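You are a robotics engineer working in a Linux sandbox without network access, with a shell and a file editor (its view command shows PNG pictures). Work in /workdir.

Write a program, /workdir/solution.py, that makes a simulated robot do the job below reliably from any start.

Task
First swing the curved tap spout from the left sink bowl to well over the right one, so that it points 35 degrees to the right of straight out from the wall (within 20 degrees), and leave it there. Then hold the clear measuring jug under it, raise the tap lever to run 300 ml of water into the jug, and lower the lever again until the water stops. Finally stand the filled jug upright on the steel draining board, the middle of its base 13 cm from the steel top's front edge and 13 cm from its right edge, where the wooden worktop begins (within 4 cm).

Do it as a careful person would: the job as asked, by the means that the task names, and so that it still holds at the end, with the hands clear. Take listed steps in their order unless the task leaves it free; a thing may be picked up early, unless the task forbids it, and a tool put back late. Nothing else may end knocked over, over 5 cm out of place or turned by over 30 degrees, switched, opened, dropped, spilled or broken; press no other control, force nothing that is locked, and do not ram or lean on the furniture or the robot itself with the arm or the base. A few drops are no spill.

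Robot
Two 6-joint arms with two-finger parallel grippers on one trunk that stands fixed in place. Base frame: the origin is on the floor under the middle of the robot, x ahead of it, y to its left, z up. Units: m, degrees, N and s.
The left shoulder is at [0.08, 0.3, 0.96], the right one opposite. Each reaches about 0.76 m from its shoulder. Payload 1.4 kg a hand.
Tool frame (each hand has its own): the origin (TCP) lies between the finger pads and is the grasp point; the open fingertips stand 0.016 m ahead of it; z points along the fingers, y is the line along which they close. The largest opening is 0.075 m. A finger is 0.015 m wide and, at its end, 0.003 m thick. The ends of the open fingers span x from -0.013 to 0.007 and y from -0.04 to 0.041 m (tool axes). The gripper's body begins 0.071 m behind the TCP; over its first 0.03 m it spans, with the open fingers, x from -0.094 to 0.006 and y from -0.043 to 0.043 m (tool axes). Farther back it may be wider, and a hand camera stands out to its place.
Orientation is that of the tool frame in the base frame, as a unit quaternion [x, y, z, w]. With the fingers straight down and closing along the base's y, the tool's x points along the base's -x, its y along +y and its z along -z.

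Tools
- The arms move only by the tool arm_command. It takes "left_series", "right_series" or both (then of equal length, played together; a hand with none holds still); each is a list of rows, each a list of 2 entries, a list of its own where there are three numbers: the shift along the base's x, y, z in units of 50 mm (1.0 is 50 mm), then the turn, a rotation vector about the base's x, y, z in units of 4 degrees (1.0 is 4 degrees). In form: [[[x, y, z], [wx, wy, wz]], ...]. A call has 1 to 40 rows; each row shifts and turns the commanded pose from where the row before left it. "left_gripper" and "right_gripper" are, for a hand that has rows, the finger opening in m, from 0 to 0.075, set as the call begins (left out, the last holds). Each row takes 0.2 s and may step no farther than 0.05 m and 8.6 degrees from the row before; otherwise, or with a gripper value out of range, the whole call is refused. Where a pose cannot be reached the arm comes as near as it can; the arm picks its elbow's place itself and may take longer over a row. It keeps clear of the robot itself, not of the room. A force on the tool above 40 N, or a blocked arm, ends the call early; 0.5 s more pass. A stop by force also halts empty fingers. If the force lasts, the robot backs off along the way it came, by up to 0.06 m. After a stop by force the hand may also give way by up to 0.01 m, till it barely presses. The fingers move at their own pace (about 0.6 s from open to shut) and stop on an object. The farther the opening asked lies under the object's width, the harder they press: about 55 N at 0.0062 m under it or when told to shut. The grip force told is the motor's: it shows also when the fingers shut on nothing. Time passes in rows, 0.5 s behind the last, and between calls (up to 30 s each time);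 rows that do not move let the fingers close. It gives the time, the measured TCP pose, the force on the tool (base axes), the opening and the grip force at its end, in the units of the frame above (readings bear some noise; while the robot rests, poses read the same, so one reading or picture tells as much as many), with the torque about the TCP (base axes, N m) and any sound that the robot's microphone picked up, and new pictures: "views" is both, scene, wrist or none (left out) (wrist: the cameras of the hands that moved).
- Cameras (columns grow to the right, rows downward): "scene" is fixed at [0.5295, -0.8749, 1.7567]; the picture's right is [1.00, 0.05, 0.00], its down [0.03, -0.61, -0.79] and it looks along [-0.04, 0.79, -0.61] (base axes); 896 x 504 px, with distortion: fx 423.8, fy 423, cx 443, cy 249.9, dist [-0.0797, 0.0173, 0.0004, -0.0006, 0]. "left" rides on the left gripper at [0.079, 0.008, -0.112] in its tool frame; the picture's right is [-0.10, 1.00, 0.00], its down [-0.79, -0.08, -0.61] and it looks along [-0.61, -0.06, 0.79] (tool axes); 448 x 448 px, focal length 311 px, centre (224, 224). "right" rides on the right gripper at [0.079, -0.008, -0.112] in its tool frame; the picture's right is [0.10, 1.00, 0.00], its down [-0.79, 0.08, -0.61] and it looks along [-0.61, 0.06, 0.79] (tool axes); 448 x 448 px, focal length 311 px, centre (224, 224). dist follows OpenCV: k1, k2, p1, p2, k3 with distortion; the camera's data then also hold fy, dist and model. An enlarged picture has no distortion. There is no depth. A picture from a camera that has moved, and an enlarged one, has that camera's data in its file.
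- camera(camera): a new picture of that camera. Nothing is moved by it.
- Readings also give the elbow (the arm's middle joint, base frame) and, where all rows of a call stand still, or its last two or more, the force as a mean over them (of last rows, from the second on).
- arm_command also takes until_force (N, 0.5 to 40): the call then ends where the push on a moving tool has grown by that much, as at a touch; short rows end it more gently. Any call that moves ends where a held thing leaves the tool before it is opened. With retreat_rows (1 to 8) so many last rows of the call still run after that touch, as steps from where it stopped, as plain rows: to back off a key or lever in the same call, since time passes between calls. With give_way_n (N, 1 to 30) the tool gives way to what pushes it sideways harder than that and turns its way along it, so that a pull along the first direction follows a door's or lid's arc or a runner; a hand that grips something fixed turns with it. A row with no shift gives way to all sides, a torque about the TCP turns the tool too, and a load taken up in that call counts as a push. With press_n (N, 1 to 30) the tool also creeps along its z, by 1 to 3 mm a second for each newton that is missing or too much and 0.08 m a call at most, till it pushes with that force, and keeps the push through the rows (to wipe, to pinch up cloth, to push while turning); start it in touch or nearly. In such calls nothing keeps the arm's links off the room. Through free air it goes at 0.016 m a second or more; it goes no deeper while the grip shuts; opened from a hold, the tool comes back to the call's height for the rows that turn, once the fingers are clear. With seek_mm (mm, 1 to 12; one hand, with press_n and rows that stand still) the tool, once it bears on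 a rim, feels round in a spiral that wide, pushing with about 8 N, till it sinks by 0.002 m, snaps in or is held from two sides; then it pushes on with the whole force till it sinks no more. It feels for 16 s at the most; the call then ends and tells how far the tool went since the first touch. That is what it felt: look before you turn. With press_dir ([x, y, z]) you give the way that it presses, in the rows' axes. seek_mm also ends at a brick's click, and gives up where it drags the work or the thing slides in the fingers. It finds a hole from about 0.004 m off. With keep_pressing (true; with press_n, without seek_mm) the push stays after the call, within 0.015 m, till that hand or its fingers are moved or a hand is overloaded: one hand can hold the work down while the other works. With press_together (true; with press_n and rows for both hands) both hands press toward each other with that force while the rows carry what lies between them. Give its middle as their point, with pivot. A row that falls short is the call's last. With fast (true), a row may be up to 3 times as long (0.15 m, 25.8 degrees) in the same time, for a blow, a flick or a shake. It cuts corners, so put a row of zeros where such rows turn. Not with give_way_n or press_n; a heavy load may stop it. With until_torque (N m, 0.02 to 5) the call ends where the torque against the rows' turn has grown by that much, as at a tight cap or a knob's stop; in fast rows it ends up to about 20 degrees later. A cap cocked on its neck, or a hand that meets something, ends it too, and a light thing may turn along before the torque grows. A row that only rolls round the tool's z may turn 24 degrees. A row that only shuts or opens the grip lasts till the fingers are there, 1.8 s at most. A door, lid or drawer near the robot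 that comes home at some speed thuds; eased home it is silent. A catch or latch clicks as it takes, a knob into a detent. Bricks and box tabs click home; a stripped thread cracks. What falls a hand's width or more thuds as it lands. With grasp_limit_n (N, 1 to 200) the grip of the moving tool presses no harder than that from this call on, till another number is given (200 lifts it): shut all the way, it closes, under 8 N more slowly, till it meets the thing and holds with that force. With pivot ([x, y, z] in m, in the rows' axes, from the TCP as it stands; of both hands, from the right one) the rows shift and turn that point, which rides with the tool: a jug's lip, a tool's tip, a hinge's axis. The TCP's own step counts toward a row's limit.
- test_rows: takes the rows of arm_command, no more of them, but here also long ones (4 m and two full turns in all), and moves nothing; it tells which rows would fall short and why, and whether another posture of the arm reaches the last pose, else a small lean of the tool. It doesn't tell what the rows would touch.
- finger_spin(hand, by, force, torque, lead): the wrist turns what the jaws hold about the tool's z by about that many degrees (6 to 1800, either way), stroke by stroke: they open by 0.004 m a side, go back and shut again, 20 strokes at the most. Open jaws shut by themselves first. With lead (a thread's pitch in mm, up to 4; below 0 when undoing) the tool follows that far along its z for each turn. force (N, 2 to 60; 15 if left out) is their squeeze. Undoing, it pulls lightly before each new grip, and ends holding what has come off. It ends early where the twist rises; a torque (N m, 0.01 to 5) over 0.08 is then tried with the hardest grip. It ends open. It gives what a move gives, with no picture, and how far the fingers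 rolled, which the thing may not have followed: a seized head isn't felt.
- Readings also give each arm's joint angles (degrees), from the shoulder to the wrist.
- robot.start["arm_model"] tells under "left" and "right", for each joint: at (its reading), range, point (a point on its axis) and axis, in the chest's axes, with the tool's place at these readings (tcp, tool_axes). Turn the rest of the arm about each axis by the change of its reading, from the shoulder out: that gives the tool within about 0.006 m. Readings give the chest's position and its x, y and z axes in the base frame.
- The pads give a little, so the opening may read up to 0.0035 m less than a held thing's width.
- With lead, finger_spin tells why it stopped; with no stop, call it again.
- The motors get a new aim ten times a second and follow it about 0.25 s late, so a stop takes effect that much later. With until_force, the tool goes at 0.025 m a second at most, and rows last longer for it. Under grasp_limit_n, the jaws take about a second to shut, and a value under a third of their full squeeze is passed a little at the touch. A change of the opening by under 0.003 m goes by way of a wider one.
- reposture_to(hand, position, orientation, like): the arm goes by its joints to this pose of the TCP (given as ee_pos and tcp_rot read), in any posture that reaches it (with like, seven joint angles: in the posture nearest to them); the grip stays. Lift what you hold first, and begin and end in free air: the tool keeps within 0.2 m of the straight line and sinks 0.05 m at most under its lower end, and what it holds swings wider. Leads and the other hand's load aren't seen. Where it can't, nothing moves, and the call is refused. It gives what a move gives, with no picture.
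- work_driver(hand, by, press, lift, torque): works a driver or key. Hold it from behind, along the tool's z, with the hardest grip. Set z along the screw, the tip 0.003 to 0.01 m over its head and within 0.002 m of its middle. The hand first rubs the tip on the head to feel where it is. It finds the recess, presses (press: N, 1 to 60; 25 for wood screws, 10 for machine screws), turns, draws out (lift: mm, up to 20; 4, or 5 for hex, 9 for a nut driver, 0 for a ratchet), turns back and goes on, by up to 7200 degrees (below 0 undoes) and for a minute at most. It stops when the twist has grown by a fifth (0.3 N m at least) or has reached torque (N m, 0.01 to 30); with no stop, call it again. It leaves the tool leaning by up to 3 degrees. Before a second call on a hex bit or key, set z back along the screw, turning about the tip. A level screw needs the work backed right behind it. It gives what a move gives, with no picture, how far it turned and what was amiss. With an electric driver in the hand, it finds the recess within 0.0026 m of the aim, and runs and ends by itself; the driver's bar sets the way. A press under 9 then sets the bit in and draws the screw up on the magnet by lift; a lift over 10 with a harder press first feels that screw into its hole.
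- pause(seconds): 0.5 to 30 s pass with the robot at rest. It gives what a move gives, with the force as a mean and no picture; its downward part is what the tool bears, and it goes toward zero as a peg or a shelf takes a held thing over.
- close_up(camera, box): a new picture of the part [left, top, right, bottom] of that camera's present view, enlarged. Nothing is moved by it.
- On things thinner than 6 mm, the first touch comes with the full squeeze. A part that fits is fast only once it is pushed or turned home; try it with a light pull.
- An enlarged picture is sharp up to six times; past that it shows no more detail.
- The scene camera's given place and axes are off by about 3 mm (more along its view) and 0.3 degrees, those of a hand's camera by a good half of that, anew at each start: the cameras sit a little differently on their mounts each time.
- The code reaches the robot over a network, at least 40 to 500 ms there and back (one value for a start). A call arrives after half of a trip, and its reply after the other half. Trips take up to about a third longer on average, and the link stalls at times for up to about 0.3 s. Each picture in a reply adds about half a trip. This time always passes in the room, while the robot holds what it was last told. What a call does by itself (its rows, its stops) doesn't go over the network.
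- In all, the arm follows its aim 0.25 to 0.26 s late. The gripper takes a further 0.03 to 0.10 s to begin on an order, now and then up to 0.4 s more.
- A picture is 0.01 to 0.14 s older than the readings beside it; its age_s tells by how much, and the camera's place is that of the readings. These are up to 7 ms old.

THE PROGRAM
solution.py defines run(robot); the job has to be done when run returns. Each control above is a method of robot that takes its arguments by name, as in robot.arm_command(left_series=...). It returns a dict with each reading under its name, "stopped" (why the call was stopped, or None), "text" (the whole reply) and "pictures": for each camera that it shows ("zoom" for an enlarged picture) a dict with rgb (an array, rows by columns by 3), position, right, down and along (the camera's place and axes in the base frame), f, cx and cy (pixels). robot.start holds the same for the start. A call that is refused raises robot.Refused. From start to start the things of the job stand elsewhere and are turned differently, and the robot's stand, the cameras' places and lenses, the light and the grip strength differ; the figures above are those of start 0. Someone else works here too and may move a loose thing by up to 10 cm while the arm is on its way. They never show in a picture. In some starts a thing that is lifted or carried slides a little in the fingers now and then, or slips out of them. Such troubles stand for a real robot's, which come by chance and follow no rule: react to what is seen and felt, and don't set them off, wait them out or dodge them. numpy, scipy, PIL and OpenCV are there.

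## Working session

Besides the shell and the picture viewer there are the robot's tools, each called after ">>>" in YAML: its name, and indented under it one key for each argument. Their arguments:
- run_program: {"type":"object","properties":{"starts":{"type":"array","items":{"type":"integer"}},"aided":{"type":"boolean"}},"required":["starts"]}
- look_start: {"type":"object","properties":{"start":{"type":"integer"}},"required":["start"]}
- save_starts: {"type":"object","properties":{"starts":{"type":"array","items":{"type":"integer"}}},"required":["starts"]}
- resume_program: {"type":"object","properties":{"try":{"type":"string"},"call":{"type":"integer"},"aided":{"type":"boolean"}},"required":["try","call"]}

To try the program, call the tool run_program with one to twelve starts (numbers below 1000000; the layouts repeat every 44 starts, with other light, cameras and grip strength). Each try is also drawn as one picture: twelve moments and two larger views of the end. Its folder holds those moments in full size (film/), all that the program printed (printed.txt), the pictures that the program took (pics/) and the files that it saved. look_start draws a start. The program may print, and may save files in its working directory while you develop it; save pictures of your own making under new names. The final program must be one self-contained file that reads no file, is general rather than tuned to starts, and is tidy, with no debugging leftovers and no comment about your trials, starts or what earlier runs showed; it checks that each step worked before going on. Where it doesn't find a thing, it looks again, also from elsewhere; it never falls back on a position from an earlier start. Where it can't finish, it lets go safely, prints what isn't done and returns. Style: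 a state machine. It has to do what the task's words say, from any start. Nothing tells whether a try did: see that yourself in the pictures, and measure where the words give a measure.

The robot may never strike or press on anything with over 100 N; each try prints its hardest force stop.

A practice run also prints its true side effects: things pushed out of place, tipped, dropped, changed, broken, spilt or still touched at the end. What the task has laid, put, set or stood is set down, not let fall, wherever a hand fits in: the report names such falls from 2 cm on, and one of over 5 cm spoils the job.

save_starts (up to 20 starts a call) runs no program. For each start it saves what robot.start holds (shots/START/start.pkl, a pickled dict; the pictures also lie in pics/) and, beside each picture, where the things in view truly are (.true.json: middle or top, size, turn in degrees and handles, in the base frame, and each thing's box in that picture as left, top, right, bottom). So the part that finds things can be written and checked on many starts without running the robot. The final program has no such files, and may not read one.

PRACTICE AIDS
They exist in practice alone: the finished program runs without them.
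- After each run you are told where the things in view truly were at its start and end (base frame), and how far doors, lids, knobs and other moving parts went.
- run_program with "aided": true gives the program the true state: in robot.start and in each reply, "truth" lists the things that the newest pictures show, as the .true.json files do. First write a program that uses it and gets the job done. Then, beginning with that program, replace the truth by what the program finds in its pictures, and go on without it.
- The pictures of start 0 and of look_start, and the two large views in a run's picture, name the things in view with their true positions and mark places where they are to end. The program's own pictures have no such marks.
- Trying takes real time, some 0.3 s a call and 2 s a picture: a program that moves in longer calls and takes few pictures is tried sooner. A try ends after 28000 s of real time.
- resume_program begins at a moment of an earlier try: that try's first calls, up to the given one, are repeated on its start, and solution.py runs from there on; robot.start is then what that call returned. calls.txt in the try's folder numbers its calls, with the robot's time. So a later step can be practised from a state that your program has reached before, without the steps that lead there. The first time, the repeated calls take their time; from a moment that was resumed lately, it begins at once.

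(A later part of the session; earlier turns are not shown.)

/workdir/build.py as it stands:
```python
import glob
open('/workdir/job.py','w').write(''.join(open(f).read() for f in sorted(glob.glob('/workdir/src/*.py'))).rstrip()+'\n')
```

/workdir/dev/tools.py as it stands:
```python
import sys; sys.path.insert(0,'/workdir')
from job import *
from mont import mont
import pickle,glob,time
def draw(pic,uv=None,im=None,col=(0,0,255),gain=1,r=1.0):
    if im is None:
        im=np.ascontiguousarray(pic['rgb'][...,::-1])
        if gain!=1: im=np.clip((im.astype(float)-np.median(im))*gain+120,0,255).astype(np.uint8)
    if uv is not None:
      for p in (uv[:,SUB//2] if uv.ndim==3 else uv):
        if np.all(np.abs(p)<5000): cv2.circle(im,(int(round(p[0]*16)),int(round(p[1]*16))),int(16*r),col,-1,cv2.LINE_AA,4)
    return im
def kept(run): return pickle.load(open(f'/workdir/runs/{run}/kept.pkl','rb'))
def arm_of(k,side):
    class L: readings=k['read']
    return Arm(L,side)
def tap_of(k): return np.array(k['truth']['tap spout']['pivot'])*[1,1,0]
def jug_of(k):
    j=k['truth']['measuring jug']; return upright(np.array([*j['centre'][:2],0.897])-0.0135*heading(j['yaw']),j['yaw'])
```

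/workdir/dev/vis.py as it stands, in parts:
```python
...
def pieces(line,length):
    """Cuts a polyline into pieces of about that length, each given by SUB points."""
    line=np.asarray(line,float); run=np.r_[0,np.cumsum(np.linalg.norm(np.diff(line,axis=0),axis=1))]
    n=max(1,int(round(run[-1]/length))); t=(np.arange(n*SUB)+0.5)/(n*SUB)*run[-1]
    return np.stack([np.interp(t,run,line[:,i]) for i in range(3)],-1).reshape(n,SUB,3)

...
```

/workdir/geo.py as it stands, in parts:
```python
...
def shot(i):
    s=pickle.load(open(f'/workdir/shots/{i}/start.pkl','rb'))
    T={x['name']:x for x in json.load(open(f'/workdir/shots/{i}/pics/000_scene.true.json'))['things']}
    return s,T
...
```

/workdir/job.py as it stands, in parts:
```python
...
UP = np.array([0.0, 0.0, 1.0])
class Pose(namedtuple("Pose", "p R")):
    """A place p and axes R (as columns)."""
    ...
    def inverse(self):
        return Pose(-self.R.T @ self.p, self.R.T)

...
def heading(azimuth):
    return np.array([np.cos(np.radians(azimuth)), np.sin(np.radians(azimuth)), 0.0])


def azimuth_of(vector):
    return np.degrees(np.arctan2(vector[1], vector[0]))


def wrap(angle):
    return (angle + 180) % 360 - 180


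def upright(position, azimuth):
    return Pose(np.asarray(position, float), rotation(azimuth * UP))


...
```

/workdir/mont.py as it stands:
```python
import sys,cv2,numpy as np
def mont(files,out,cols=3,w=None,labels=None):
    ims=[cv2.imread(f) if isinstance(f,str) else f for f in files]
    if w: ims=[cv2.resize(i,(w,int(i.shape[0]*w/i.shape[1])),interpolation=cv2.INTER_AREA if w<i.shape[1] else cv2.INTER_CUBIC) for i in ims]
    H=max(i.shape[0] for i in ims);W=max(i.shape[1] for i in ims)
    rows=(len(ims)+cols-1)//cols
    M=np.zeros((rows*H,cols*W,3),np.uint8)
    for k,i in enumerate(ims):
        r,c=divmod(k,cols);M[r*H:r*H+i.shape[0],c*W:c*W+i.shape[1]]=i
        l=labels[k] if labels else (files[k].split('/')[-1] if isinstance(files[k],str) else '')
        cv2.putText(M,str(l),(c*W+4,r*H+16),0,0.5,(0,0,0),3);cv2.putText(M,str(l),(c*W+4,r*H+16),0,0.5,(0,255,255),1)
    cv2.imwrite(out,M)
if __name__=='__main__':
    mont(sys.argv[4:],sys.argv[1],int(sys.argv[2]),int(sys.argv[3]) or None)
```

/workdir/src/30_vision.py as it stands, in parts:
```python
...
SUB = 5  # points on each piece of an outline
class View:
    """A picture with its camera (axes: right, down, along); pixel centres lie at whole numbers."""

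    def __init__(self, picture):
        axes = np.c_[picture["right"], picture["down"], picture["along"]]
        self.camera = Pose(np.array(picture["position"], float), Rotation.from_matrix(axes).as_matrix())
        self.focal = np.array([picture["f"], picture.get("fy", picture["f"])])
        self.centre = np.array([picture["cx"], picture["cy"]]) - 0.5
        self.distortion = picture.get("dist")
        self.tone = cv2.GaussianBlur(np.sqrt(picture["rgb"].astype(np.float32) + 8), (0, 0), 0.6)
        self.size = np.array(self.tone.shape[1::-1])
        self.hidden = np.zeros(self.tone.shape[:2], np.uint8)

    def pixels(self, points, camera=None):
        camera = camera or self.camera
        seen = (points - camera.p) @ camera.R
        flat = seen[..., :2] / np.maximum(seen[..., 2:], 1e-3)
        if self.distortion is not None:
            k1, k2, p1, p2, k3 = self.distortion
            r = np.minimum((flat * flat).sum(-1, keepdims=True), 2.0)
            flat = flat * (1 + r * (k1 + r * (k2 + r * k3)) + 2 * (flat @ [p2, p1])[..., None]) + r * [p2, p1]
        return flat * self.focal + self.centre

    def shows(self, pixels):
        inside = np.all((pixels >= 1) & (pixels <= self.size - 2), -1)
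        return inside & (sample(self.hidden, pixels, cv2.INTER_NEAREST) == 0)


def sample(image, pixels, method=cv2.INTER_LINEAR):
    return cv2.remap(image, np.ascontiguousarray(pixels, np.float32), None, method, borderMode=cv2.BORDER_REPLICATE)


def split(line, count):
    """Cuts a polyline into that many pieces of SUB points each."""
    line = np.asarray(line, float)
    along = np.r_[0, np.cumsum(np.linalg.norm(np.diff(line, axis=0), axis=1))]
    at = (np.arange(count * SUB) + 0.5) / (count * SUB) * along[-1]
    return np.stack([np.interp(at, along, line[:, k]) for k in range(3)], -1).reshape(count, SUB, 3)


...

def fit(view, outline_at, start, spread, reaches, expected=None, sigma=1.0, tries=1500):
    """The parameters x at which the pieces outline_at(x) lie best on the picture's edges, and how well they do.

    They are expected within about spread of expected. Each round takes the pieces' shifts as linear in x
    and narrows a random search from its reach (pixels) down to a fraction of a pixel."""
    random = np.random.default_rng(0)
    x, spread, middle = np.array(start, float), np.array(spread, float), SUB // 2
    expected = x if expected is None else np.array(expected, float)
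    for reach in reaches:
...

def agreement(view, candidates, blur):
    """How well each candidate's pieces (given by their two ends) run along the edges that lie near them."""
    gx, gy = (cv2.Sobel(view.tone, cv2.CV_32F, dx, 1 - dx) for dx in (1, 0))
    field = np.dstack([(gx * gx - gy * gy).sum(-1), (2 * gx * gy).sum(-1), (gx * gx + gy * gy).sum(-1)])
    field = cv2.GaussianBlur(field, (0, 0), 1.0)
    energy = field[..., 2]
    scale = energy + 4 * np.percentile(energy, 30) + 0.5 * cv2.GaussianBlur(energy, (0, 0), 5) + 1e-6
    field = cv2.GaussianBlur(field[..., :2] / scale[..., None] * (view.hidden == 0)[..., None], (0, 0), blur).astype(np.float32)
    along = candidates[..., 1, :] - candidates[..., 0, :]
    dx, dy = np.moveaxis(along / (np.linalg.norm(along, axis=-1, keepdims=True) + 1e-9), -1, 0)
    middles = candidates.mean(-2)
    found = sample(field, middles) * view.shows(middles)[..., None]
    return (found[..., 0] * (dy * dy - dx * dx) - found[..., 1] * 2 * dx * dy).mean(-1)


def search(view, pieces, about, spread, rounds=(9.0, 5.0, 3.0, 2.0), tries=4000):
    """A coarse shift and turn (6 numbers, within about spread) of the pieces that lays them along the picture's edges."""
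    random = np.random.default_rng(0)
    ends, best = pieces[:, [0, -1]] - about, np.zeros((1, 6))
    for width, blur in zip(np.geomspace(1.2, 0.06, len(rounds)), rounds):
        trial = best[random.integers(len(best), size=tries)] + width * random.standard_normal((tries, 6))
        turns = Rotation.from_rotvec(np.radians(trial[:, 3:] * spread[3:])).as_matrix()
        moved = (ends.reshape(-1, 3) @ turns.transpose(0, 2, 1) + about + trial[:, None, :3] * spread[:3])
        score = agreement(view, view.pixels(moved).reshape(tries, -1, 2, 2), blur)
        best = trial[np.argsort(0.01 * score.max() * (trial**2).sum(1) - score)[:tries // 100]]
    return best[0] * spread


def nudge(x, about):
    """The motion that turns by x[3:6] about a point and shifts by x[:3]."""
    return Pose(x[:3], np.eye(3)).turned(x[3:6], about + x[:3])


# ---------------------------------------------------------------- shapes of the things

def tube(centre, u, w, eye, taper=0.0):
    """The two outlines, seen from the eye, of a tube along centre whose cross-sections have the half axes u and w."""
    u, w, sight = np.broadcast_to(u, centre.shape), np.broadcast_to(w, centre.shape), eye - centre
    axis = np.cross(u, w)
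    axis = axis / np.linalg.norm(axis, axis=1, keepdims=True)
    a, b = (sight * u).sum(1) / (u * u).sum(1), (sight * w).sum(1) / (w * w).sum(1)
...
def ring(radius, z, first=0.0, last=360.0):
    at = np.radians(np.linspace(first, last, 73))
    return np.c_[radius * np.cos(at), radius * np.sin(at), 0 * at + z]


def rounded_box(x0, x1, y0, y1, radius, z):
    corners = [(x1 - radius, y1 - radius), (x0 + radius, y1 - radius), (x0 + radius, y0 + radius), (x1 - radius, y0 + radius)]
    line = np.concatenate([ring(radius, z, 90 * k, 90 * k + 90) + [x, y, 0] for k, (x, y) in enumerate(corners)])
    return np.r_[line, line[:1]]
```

```bash
cd /workdir; python3 - <<'E'
s=open('src/30_vision.py').read()
s=s.replace('''    def __init__(self, picture):
        axes = np.c_[picture["right"], picture["down"], picture["along"]]
        self.camera = Pose(''','''    def __init__(self, picture, correction):
        axes = np.c_[picture["right"], picture["down"], picture["along"]]
        self.camera = correction @ Pose(''')
s=s.replace('''    def pixels(self, points, camera=None):
        camera = camera or self.camera
        seen = (points - camera.p) @ camera.R
''','''    def pixels(self, points):
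        seen = (points - self.camera.p) @ self.camera.R
''')
s=s.replace('''        return inside & (sample(self.hidden, pixels, cv2.INTER_NEAREST) == 0)
''','''        return inside & (sample(self.hidden, pixels, cv2.INTER_NEAREST) == 0)

    def near(self, pieces, margin):
        """Which pieces lie in the picture or within a margin (pixels) of it."""
        middle = self.pixels(pieces[:, SUB // 2])
        return np.all((middle > -margin) & (middle < self.size + margin), 1)

    def hide(self, corners):
        cv2.fillConvexPoly(self.hidden, cv2.convexHull(self.pixels(corners).astype(np.int32)), 1)
''')
a=s.index('def agreement'); b=s.index('def nudge')
s=s[:a]+'''def agreement(view, candidates, blur):
    """How well each candidate's pieces (given by their two ends) run along the edges that lie near them."""
    gx, gy = (cv2.Sobel(view.tone, cv2.CV_32F, dx, 1 - dx) for dx in (1, 0))
    field = np.dstack([(gx * gx - gy * gy).sum(-1), (2 * gx * gy).sum(-1), (gx * gx + gy * gy).sum(-1)])
    field = cv2.GaussianBlur(field, (0, 0), 1.0)
    energy = field[..., 2]
    scale = energy + 4 * np.percentile(energy, 30) + 0.5 * cv2.GaussianBlur(energy, (0, 0), 5) + 1e-6
    field = cv2.GaussianBlur(field[..., :2] * ((view.hidden == 0) / scale)[..., None], (0, 0), blur)
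    scores = []
    for some in np.array_split(candidates, len(candidates) // 500 + 1):
        ends = view.pixels(some)
        along, middles = ends[..., 1, :] - ends[..., 0, :], ends.mean(-2)
        dx, dy = along[..., 0], along[..., 1]
        found = sample(field, middles) * (view.shows(middles) / (dx * dx + dy * dy + 1e-9))[..., None]
        scores.append((found[..., 0] * (dy * dy - dx * dx) - found[..., 1] * 2 * dx * dy).mean(-1))
    return np.concatenate(scores)


def search(view, pieces, about, spread, seed=0, tries=3000):
    """A coarse shift and turn (6 numbers, within about spread) that lays the pieces along the picture's edges."""
    random = np.random.default_rng(seed)
    ends = random.permutation(pieces[view.near(pieces, 40)])[:160, [0, -1]].reshape(-1, 3) - about
    best = np.zeros((1, 6))
    for width, blur in (1.2, 9.0), (0.5, 6.0), (0.2, 4.0), (0.08, 2.5), (0.04, 1.5):
        trial = best[random.integers(len(best), size=tries)] + width * random.standard_normal((tries, 6))
        turns = Rotation.from_rotvec(np.radians(trial[:, 3:] * spread[3:])).as_matrix()
        moved = ends @ turns.transpose(0, 2, 1) + about + trial[:, None, :3] * spread[:3]
        score = agreement(view, moved.reshape(tries, -1, 2, 3), blur)
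        best = trial[np.argsort(0.005 * score.max() * (trial**2).sum(1) - score)[:tries // 100]]
    return best[0] * spread


def fit_rigid(view, shape, pose, about, spread, reaches=(8, 4), start=np.zeros(6)):
    """The pose, near the given one, at which shape(eye) lies best on the picture's edges, and how well it does."""
    def pieces_at(x):
        at = nudge(x, about) @ pose
        return at.place(shape(at.inverse().place(view.camera.p)))

    keep = view.near(pieces_at(start), 20)
    if keep.sum() < 8:
        return pose, 0.0
    x, quality = fit(view, lambda x: view.pixels(pieces_at(x)[keep]), start, spread, reaches, expected=np.zeros(6))
    return nudge(x, about) @ pose, quality


'''+s[b:]
s=s.replace("tries=1500):","tries=800):")
s+='''# The sink unit, in its own frame: the base's axes, with the origin on the floor under the tap.
AHEAD, LEFT = np.eye(3)[:2]
BOARD_Z = 0.897
STEEL_FRONT, STEEL_RIGHT = -0.485, -0.678
SPOUT_REACH = 0.149
LEVER_PIVOT = np.array([0.0, 0.0585, 0.96])
COUNTER = np.concatenate([
    split(rounded_box(-0.3585, 0.0326, -0.3325, -0.0155, 0.089, BOARD_Z), 40),
    split(rounded_box(-0.3623, 0.0223, 0.0198, 0.345, 0.089, BOARD_Z), 40),
    split([[-0.474, -1.0, 0.9], [-0.474, 0.7, 0.9]], 40),
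    split([[0.1584, -1.0, 0.9017], [0.1584, 0.7, 0.9017]], 40),
    split([[-0.47, -0.6804, 0.9], [0.14, -0.6804, 0.9]], 20)])
WALL = np.concatenate([
    *(split([[0.16, y, 0.92], [0.16, y, 1.5]], 14) for y in 0.1311 * np.arange(-8, 6) - 0.0202),
    split([[0.1572, -0.68, 1.1866], [0.1572, 0.7, 1.1866]], 50),
    split([[0.1568, -1.0, 1.531], [0.1568, 0.7, 1.531]], 30)])


def spout_shape(eye, angle):
    """The swan neck, swung that many degrees to the right."""
    out, bend = -heading(angle), np.radians(np.r_[0, np.linspace(0, 180, 19), 180])
    across = np.outer(np.sin(bend), UP) - np.outer(np.cos(bend), out)
    centre = SPOUT_REACH / 2 * (out + across) + 1.1754 * UP
    centre[[0, -1], 2] = 1.0, 1.1524
    mouth, facing = SPOUT_REACH * out, azimuth_of(eye - SPOUT_REACH * out)
    lines = tube(centre, 0.0106 * across, 0.0106 * np.cross(UP, out), eye)
    return np.concatenate([*(split(line, 28) for line in lines), split(ring(0.0106, 1.1524, facing - 80, facing + 80) + mouth, 3)])


def mixer_shape(eye):
    """The tap's body, its side barrel and the shut lever."""
    facing, rising = azimuth_of(eye), azimuth_of((eye - LEVER_PIVOT)[[0, 2]])
    body = tube(np.outer([0.91, 0.99], UP), 0.0204 * AHEAD, 0.0204 * LEFT, eye)
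    barrel = tube(np.outer([0.025, 0.0763], LEFT) + 0.96 * UP, 0.0185 * UP, 0.0185 * AHEAD, eye)
    lever = tube(np.outer([0.025, 0.0756], UP) + LEVER_PIVOT, 0.0038 * AHEAD, 0.0038 * LEFT, eye)
    seams = [ring(0.0185, y, rising - 75, rising + 75)[:, [0, 2, 1]] + 0.96 * UP for y in (0.0515, 0.0763)]
    return np.concatenate([split(line, 4) for line in (*body, *barrel, *lever, *seams, ring(0.0204, 0.99, facing - 80, facing + 80))])


# The jug, in its own frame: the origin in the middle of its base, x toward the handle.
JUG_HEIGHT, JUG_RADIUS, JUG_TAPER = 0.146, 0.05, 0.0616


def beaker_shape(eye, lip=0.0):
    at = np.linspace(0, 360, 73)
    rim = ring(1.0, 0.0) * (JUG_RADIUS + JUG_TAPER * JUG_HEIGHT + lip * np.exp(-(((at - 180) / 15) ** 2)))[:, None]
    heights = np.linspace(0.008, 0.135, 8)[:, None]
    radii = JUG_RADIUS + JUG_TAPER * heights
    sides = tube(heights * UP, radii * AHEAD, radii * LEFT, eye, JUG_TAPER)
    return np.concatenate([split(rim + JUG_HEIGHT * UP, 48), split(ring(0.0502, 0.0026), 32), split(ring(0.0406, 0.0), 16),
                           *(split(line, 14) for line in sides)])


def handle_shape(eye):
    """A flat bar with rounded edges that leaves the wall under the rim, bends down and ends free."""
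    bend = np.radians(np.r_[90, np.linspace(90, 0, 7), 0])
    across = np.c_[np.cos(bend), 0 * bend, np.sin(bend)]
    centre = [0.083, 0.0, 0.118] + 0.012 * across
    centre[[0, -1]] = [0.058, 0.0, 0.127], [0.0924, 0.0, 0.037]
    thickness = np.r_[0.008, np.linspace(0.007, 0.0045, 7), 0.0045]
    lines = []
    for line in tube(centre, 0.004 * across, 0.004 * LEFT, eye):
        way = np.tanh(1500 * ((line - centre) * across).sum(1)), np.tanh(1500 * line[:, 1])
        lines.append(line + (way[0] * (thickness - 0.004))[:, None] * across + np.outer(way[1] * 0.0067, LEFT))
    middle, half = (lines[0][-1] + lines[1][-1]) / 2, np.radians(np.linspace(0, 180, 9))
    tip = middle + np.outer(np.cos(half), lines[0][-1] - middle) - np.outer(np.sin(half), 0.008 * UP)
    return np.concatenate([split(lines[0], 14), split(lines[1], 14), split(tip, 3)])


def jug_shape(eye):
    return np.r_[beaker_shape(eye, lip=0.0132), handle_shape(eye)]


# ---------------------------------------------------------------- finding the things

NO_CHANGE = Pose(np.zeros(3), np.eye(3))


def grid(xs, ys, z):
    return np.stack(np.meshgrid(xs, ys, [z]), -1).reshape(-1, 3)


def find_sink(view):
    """The pose of the sink unit as the scene camera sees it, and the quality of the fit."""
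    places = grid(np.arange(0.55, 1.0, 0.01), np.arange(-0.6, 0.7, 0.01), 0.0)
    score = agreement(view, COUNTER[::2, [0, -1]] + places[:, None, None], 1.5)
    warmth = np.clip(5 * (view.tone[..., 0] - view.tone[..., 2]) / view.tone.mean(-1), 0, 1)
    for wooden, ys in (1, np.linspace(-0.76, -0.7, 4)), (-1, np.linspace(-0.66, -0.52, 4)):
        patch = grid(np.linspace(-0.42, 0.1, 6), ys, 0.9)
        score += 0.3 * wooden * sample(warmth, view.pixels(patch + places[:, None])).mean(-1)
    spread = np.array([0.015, 0.015, 0.003, 0.25, 0.25, 0.25])
    return fit_rigid(view, lambda eye: np.r_[COUNTER, WALL], upright(places[np.argmax(score)], 0), view.camera.p, spread, (10, 4, 3))


def find_spout(view):
    """The spout's angle and the quality of the fit."""
    eye, angles = view.camera.p, np.arange(-70.0, 71.0)
    score = agreement(view, np.array([spout_shape(eye, angle)[:, [0, -1]] for angle in angles]), 2.5)
    x, quality = fit(view, lambda x: view.pixels(spout_shape(eye, x[3]) + x[:3]),
                     [0, 0, 0, angles[np.argmax(score)]], [0.001, 0.001, 0.001, 2.0], (12, 6))
    return x[3], quality


def fit_standing_jug(view, jug, shift=0.004, turn=4.0):
    return fit_rigid(view, jug_shape, jug, jug.p, np.array([shift, shift, 0.0015, 0.5, 0.5, turn]), (14, 5))


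def find_jug(view, xs, ys):
    """The pose of the jug, standing somewhere in that area, and the quality of the fit."""
    eye, places = view.camera.p, grid(np.arange(*xs, 0.005), np.arange(*ys, 0.005), BOARD_Z)
    blur = 0.003 * view.focal[0] / np.linalg.norm(eye - places.mean(0))
    outline = beaker_shape(eye - places.mean(0))[::2, [0, -1]]
    score, found = agreement(view, outline + places[:, None, None], blur), []
    for _ in range(3):
        place = places[np.argmax(score)]
        score[np.linalg.norm(places - place, axis=1) < 0.015] = -1
        place = fit_rigid(view, beaker_shape, upright(place, 0), place, np.array([0.005, 0.005, 0.0015, 0.5, 0.5, 0.1]), (14,))[0].p
        jugs = [upright([*place[:2], BOARD_Z], azimuth) for azimuth in range(0, 360, 3)]
        turned = np.array([jug.place(jug_shape(jug.inverse().place(eye))[:, [0, -1]]) for jug in jugs])
        found.append(fit_standing_jug(view, jugs[np.argmax(agreement(view, turned, 0.6 * blur))]))
    return max(found, key=lambda entry: entry[1])


'''
open('src/30_vision.py','w').write(s)
E
python3 build.py; cat > t15.py <<'E'
import os; os.environ['OMP_NUM_THREADS']='1'; os.environ['OPENBLAS_NUM_THREADS']='1'
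import sys; sys.path.insert(0,'dev')
from tools import *
from geo import shot
from multiprocessing import Pool
cv2.setNumThreads(1)
def a(i):
    s,T=shot(i); t=time.time(); P,q=find_sink(View(s['pictures']['scene'],NO_CHANGE)); o=np.array(T['tap spout']['pivot'])*[1,1,0]
    return np.r_[(P.place([-.2,-.2,.9])-o-[-.2,-.2,.9])*1000,q,time.time()-t]
def b(f):
    if 'zooms' in f: Z=pickle.load(open(f,'rb')); sc,T,sp,bo=Z['scene'],Z['truth'],Z['tap'],[(Z['board'],Z['truth'])]; sp=[(sp,T)]
    else:
        K=pickle.load(open(f,'rb')); sc,T=K[0]['pic'],K[0]['truth']; sp=[(k['pic'],k['truth']) for k in K if k['tag']=='spout']; bo=[(k['pic'],k['truth']) for k in K if k['tag']=='board']
    fix=find_sink(View(sc,NO_CHANGE))[0].inverse(); o=np.array(T['tap spout']['pivot'])*[1,1,0]; out=f[5:-10]; ims=[]
    for p,T in sp: an,q=find_spout(View(p,fix)); out+=' spout %.1f q %.2f'%(an-T['tap spout']['now'],q)
    for p,T in bo:
        t=time.time(); v=View(p,fix); J,q=find_jug(v,(-.47,-.08),(-.72,-.35)); G=jug_of({'truth':T})
        out+=' | jug %s %.0f q %.2f %.1fs'%(((J.p+o-G.p)*1000).round(),wrap(azimuth_of(J.R[:,0])-azimuth_of(G.R[:,0])),q,time.time()-t)
        ims.append(draw(p,v.pixels(J.place(jug_shape(J.inverse().place(v.camera.p)))),gain=1.5))
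    return out,ims
if __name__=='__main__':
  with Pool(2) as p:
    if 'a' in sys.argv:
        R=np.array(p.map(a,range(60))); print(R.mean(0).round(2),R.std(0).round(2),np.abs(R).max(0).round(2),R[:,3].min())
    R=p.map(b,sorted(glob.glob('runs/006_*/zooms.pkl')+glob.glob('runs/015*/kept.pkl')+glob.glob('runs/013*/kept.pkl')))
    for o,ims in R: print(o)
    mont([i for o,ims in R for i in ims],'v/a.png',5,360)
E
time python3 t15.py a
```

```text
[-1.31 -0.7  -0.37  0.28  1.86] [5.02 5.56 4.6  0.03 0.18] [18.42 26.51 22.03  0.37  2.15] 0.1867693387545072
006_start1 spout -5.1 q 0.13 | jug [-2. -0.  0.] 0 q 0.20 3.3s
006_start12 spout -2.9 q 0.15 | jug [-3. -2.  0.] -2 q 0.19 3.4s
006_start15 spout 1.7 q 0.20 | jug [0. 2. 1.] -0 q 0.22 3.3s
006_start16 spout 113.9 q 0.15 | jug [-0. -1.  0.] -0 q 0.21 3.5s
006_start17 spout 5.2 q 0.07 | jug [-1.  1.  1.] 0 q 0.21 3.4s
006_start2 spout -5.8 q 0.11 | jug [-0. -1. -1.] 0 q 0.16 3.6s
006_start23 spout 1.1 q 0.19 | jug [-0.  6.  1.] 0 q 0.22 3.1s
006_start3 spout -0.6 q 0.13 | jug [ 1. -2. -1.] 3 q 0.21 3.2s
006_start31 spout -2.3 q 0.17 | jug [-1. -2. -2.] 1 q 0.21 3.4s
006_start4 spout -12.8 q 0.06 | jug [-0. -5. -0.] 126 q 0.07 3.0s
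006_start43 spout 3.2 q 0.09 | jug [ 2. -1.  0.] -0 q 0.24 3.6s
006_start8 spout 0.6 q 0.13 | jug [1. 1. 1.] -2 q 0.22 3.3s
013_start spout -6.6 q 0.09 spout -4.2 q 0.08 | jug [-1. -3.  0.] 124 q 0.06 3.7s | jug [ 6. -1.  0.] -139 q 0.08 3.4s
013_start spout -3.5 q 0.13 spout -0.9 q 0.19 | jug [ 2. -1.  1.] 0 q 0.25 3.6s
015_start spout -5.0 q 0.13 | jug [-2. -1.  0.] -1 q 0.21 3.4s
015_start1 spout -3.7 q 0.15 | jug [-0. -2.  0.] 1 q 0.20 3.5s
015_start1 spout 1.6 q 0.20 | jug [1. 4. 3.] 0 q 0.22 3.8s
015_start2 spout -2.6 q 0.13 | jug [-1.  0.  0.] -1 q 0.23 3.6s
015_start2 spout -3.9 q 0.14 | jug [-1. -1.  0.] 0 q 0.19 3.5s
015_start spout -1.7 q 0.13 | jug [ 1. -3.  0.] -4 q 0.21 3.5s
015_start spout -4.8 q 0.14 | jug [ 1. -0. -0.] -0 q 0.17 3.2s
015_start spout 0.2 q 0.14 | jug [1. 1. 1.] -2 q 0.23 3.4s
real	2m10.575s
user	3m49.428s
sys	0m4.568s
```

```bash
cd /workdir && cat build.py && cat src/10_geometry.py src/20_arm.py
```

```text
import glob
open('/workdir/job.py','w').write(''.join(open(f).read() for f in sorted(glob.glob('/workdir/src/*.py'))).rstrip()+'\n')
"""Swings the spout over the right bowl, runs 300 ml into the measuring jug and stands it on the draining board."""
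import copy
import itertools
from collections import Counter, namedtuple

import cv2
import numpy as np
from scipy.ndimage import gaussian_filter1d, maximum_filter1d
from scipy.spatial.transform import Rotation

# ---------------------------------------------------------------- geometry (m, degrees)

UP = np.array([0.0, 0.0, 1.0])


class Pose(namedtuple("Pose", "p R")):
    """A place p and axes R (as columns)."""

    def __matmul__(self, other):
        return Pose(self.p + self.R @ other.p, self.R @ other.R)

    def inverse(self):
        return Pose(-self.R.T @ self.p, self.R.T)

    def place(self, points):
        return np.asarray(points) @ self.R.T + self.p

    def shifted(self, shift):
        return Pose(self.p + shift, self.R)

    def turned(self, rotation_vector, about):
        turn = rotation(rotation_vector)
        return Pose(about + turn @ (self.p - about), turn @ self.R)

    def towards(self, other, part):
        return Pose(self.p + part * (other.p - self.p), rotation(part * turn_between(self, other)) @ self.R)


def rotation(vector):
    return Rotation.from_rotvec(np.radians(vector)).as_matrix()


def turn_between(a, b):
    return np.degrees(Rotation.from_matrix(b.R @ a.R.T).as_rotvec())


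def heading(azimuth):
    return np.array([np.cos(np.radians(azimuth)), np.sin(np.radians(azimuth)), 0.0])


def azimuth_of(vector):
    return np.degrees(np.arctan2(vector[1], vector[0]))


def wrap(angle):
    return (angle + 180) % 360 - 180


def upright(position, azimuth):
    return Pose(np.asarray(position, float), rotation(azimuth * UP))


def hand_pose(position, azimuth, dip):
    """Fingers pointing along the azimuth and dip degrees down, closing level, with the hand's camera below them."""
    z = heading(azimuth) * np.cos(np.radians(dip)) - UP * np.sin(np.radians(dip))
    y = heading(azimuth + 90)
    return Pose(np.asarray(position, float), np.c_[np.cross(y, z), y, z])


# ---------------------------------------------------------------- the arms

ARM_BASE = {"left": np.array([0.06, 0.3, 0.96]), "right": np.array([0.06, -0.3, 0.96])}
SHOULDER, UPPER_ARM, FOREARM, WRIST, ELBOW_BEND = 0.02, 0.264, 0.2522, 0.074, 13.74
TCP_FROM_WRIST = np.array([0.0438, 0.0, 0.1664])
JOINT_LOW = np.array([-148.0, -60.0, 18.0, -88.0, -88.0, -118.0])
JOINT_HIGH = np.array([148.0, 118.0, 170.0, 88.0, 88.0, 118.0])
JOINT_STIFFNESS = np.array([80.0, 80.0, 80.0, 40.0, 10.0, 10.0])  # N m per radian
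WIDE_OPEN = 0.075


class Trouble(Exception):
    """A step that can't be done."""


class Arm:
    """One arm: its kinematics, its readings and the pose that it was last told to hold (aim)."""

    def __init__(self, link, side):
        self.link, self.side, self.base = link, side, ARM_BASE[side]
        self.aim = self.pose
        self.load = None  # weight (N) and its centre in the tool frame

    @property
    def pose(self):
        return Pose(np.array(self.reading("ee_pos")), Rotation.from_quat(self.reading("tcp_rot")).as_matrix())

    @property
    def gap(self):
        return self.reading("finger_gap")

    def reading(self, name):
        return self.link.readings[f"{self.side}_{name}"]

    def bearing(self, point):
        return azimuth_of(point - self.base)

    def joints(self, pose):
        """The joint angles for a pose; beyond reach, those of the stretched arm."""
        wrist = pose.place(-TCP_FROM_WRIST) - self.base
        yaw = azimuth_of(wrist)
        out, side, z = heading(yaw), heading(yaw + 90), pose.R[:, 2]
        lean = np.arctan2(z @ out, z[2]) % (2 * np.pi)
        r, h = wrist @ out - WRIST * np.sin(lean) - SHOULDER, wrist[2] - WRIST * np.cos(lean)
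        bend = np.arccos(np.clip((r * r + h * h - UPPER_ARM**2 - FOREARM**2) / (2 * UPPER_ARM * FOREARM), -1, 1))
        lift = np.degrees(np.arctan2(r, h) - np.arctan2(FOREARM * np.sin(bend), UPPER_ARM + FOREARM * np.cos(bend)))
        elbow = np.degrees(bend) + ELBOW_BEND
        x = out * np.cos(lean) - UP * np.sin(lean)
        roll = np.degrees(np.arctan2(pose.R[:, 0] @ np.cross(z, x), pose.R[:, 0] @ x))
        return np.array([yaw, lift, elbow, wrap(np.degrees(lean) - lift - elbow), np.degrees(np.arcsin(z @ side)), roll])

    def chain(self, q):
        """The tool's pose at these joint angles, and each joint's axis and a point on it."""
        out, side = heading(q[0]), heading(q[0] + 90)
        leans = np.radians([q[1], q[1] + q[2] - ELBOW_BEND, q[1] + q[2] + q[3]])
        links = np.outer(np.sin(leans), out) + np.outer(np.cos(leans), UP)
        points = self.base + np.cumsum([0 * UP, SHOULDER * out, *(links.T * [UPPER_ARM, FOREARM, WRIST]).T, 0 * UP], axis=0)
        x = np.cross(side, links[2])
        axes = np.c_[x, side, links[2]] @ rotation([-q[4], 0, 0]) @ rotation([0, 0, q[5]])
        return Pose(points[-1] + axes @ TCP_FROM_WRIST, axes), np.array([UP, side, side, side, -x, axes[:, 2]]), points

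    def ease(self, pose):
        """How far inside its range the arm is at this pose, in degrees; below zero it can't be reached."""
        q = self.joints(pose)
        clear_of_base = np.linalg.norm((pose.place(-TCP_FROM_WRIST) - self.base)[:2]) - 0.13
        return min((q - JOINT_LOW).min(), (JOINT_HIGH - q).min(), 400 * clear_of_base)

    def allowing_for_load(self, pose):
        """The aim at which the soft joints, bent by the load, hold the tool at this pose."""
        if self.load is None:
            return pose
        q = self.joints(pose)
        _, axes, points = self.chain(q)
        weight, centre = self.load
        torque = (np.cross(pose.place(centre) - points, -weight * UP) * axes).sum(1)
        return self.chain(q - np.degrees(torque / JOINT_STIFFNESS))[0]

    def follow(self, aims, grip=None, **options):
        """Plays the aims as rows. Tells whether it got through them all."""
        if grip is not None:
            options[f"{self.side}_gripper"] = grip
        for first in range(0, len(aims), 40):
            part = [self.aim, *aims[first:first + 40]]
            rows = [[((b.p - a.p) / 0.05).tolist(), (turn_between(a, b) / 4).tolist()] for a, b in zip(part, part[1:])]
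            reply = self.link.call("arm_command", **{f"{self.side}_series": rows}, **options)
            self.aim = part[-1]
            if reply["stopped"] or any("out of reach" in name for name in reply):
                self.aim = self.pose
                return False
        return True

    def trace(self, aim_at, step, **options):
        """Follows the path aim_at(0..1), easing in and out, at up to step m a row."""
        probe = [aim_at(t) for t in np.linspace(0, 1, 21)]
        length = max(max(np.linalg.norm(b.p - a.p), np.linalg.norm(turn_between(a, b)) * 0.005)
                     for a, b in zip(probe, probe[1:])) * 20
        t = np.linspace(0, 1, int(1.3 * length / step) + 3)[1:]
        return self.follow([aim_at(s) for s in t - 0.3 * np.sin(2 * np.pi * t) / (2 * np.pi)], **options)

    def glide(self, pose, step=0.025, **options):
        """Takes the tool to the pose along a straight line."""
        start, end = self.aim, self.allowing_for_load(pose)
        return self.trace(lambda t: start.towards(end, t), step, **options)

    def swing(self, pose, step=0.035, **options):
        """Takes the tool to the pose with all joints turning evenly."""
        start, end = self.joints(self.aim), self.joints(self.allowing_for_load(pose))
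        return self.trace(lambda t: self.chain(start + t * (end - start))[0], step, **options)

    def settle(self, pose, within=0.004):
        """Moves the aim on until the tool, which friction holds back, reads this pose."""
        for _ in range(3):
            miss = pose.p - self.pose.p
            if np.linalg.norm(miss) < within or np.linalg.norm(miss) > 0.06:
                break
            start, end = self.aim, self.aim.shifted(miss).turned(turn_between(self.pose, pose), self.aim.p + miss)
            self.trace(lambda t: start.towards(end, t), 0.02)
        return np.linalg.norm(pose.p - self.pose.p)

        self.follow([self.aim] * 3, grip=opening)
```

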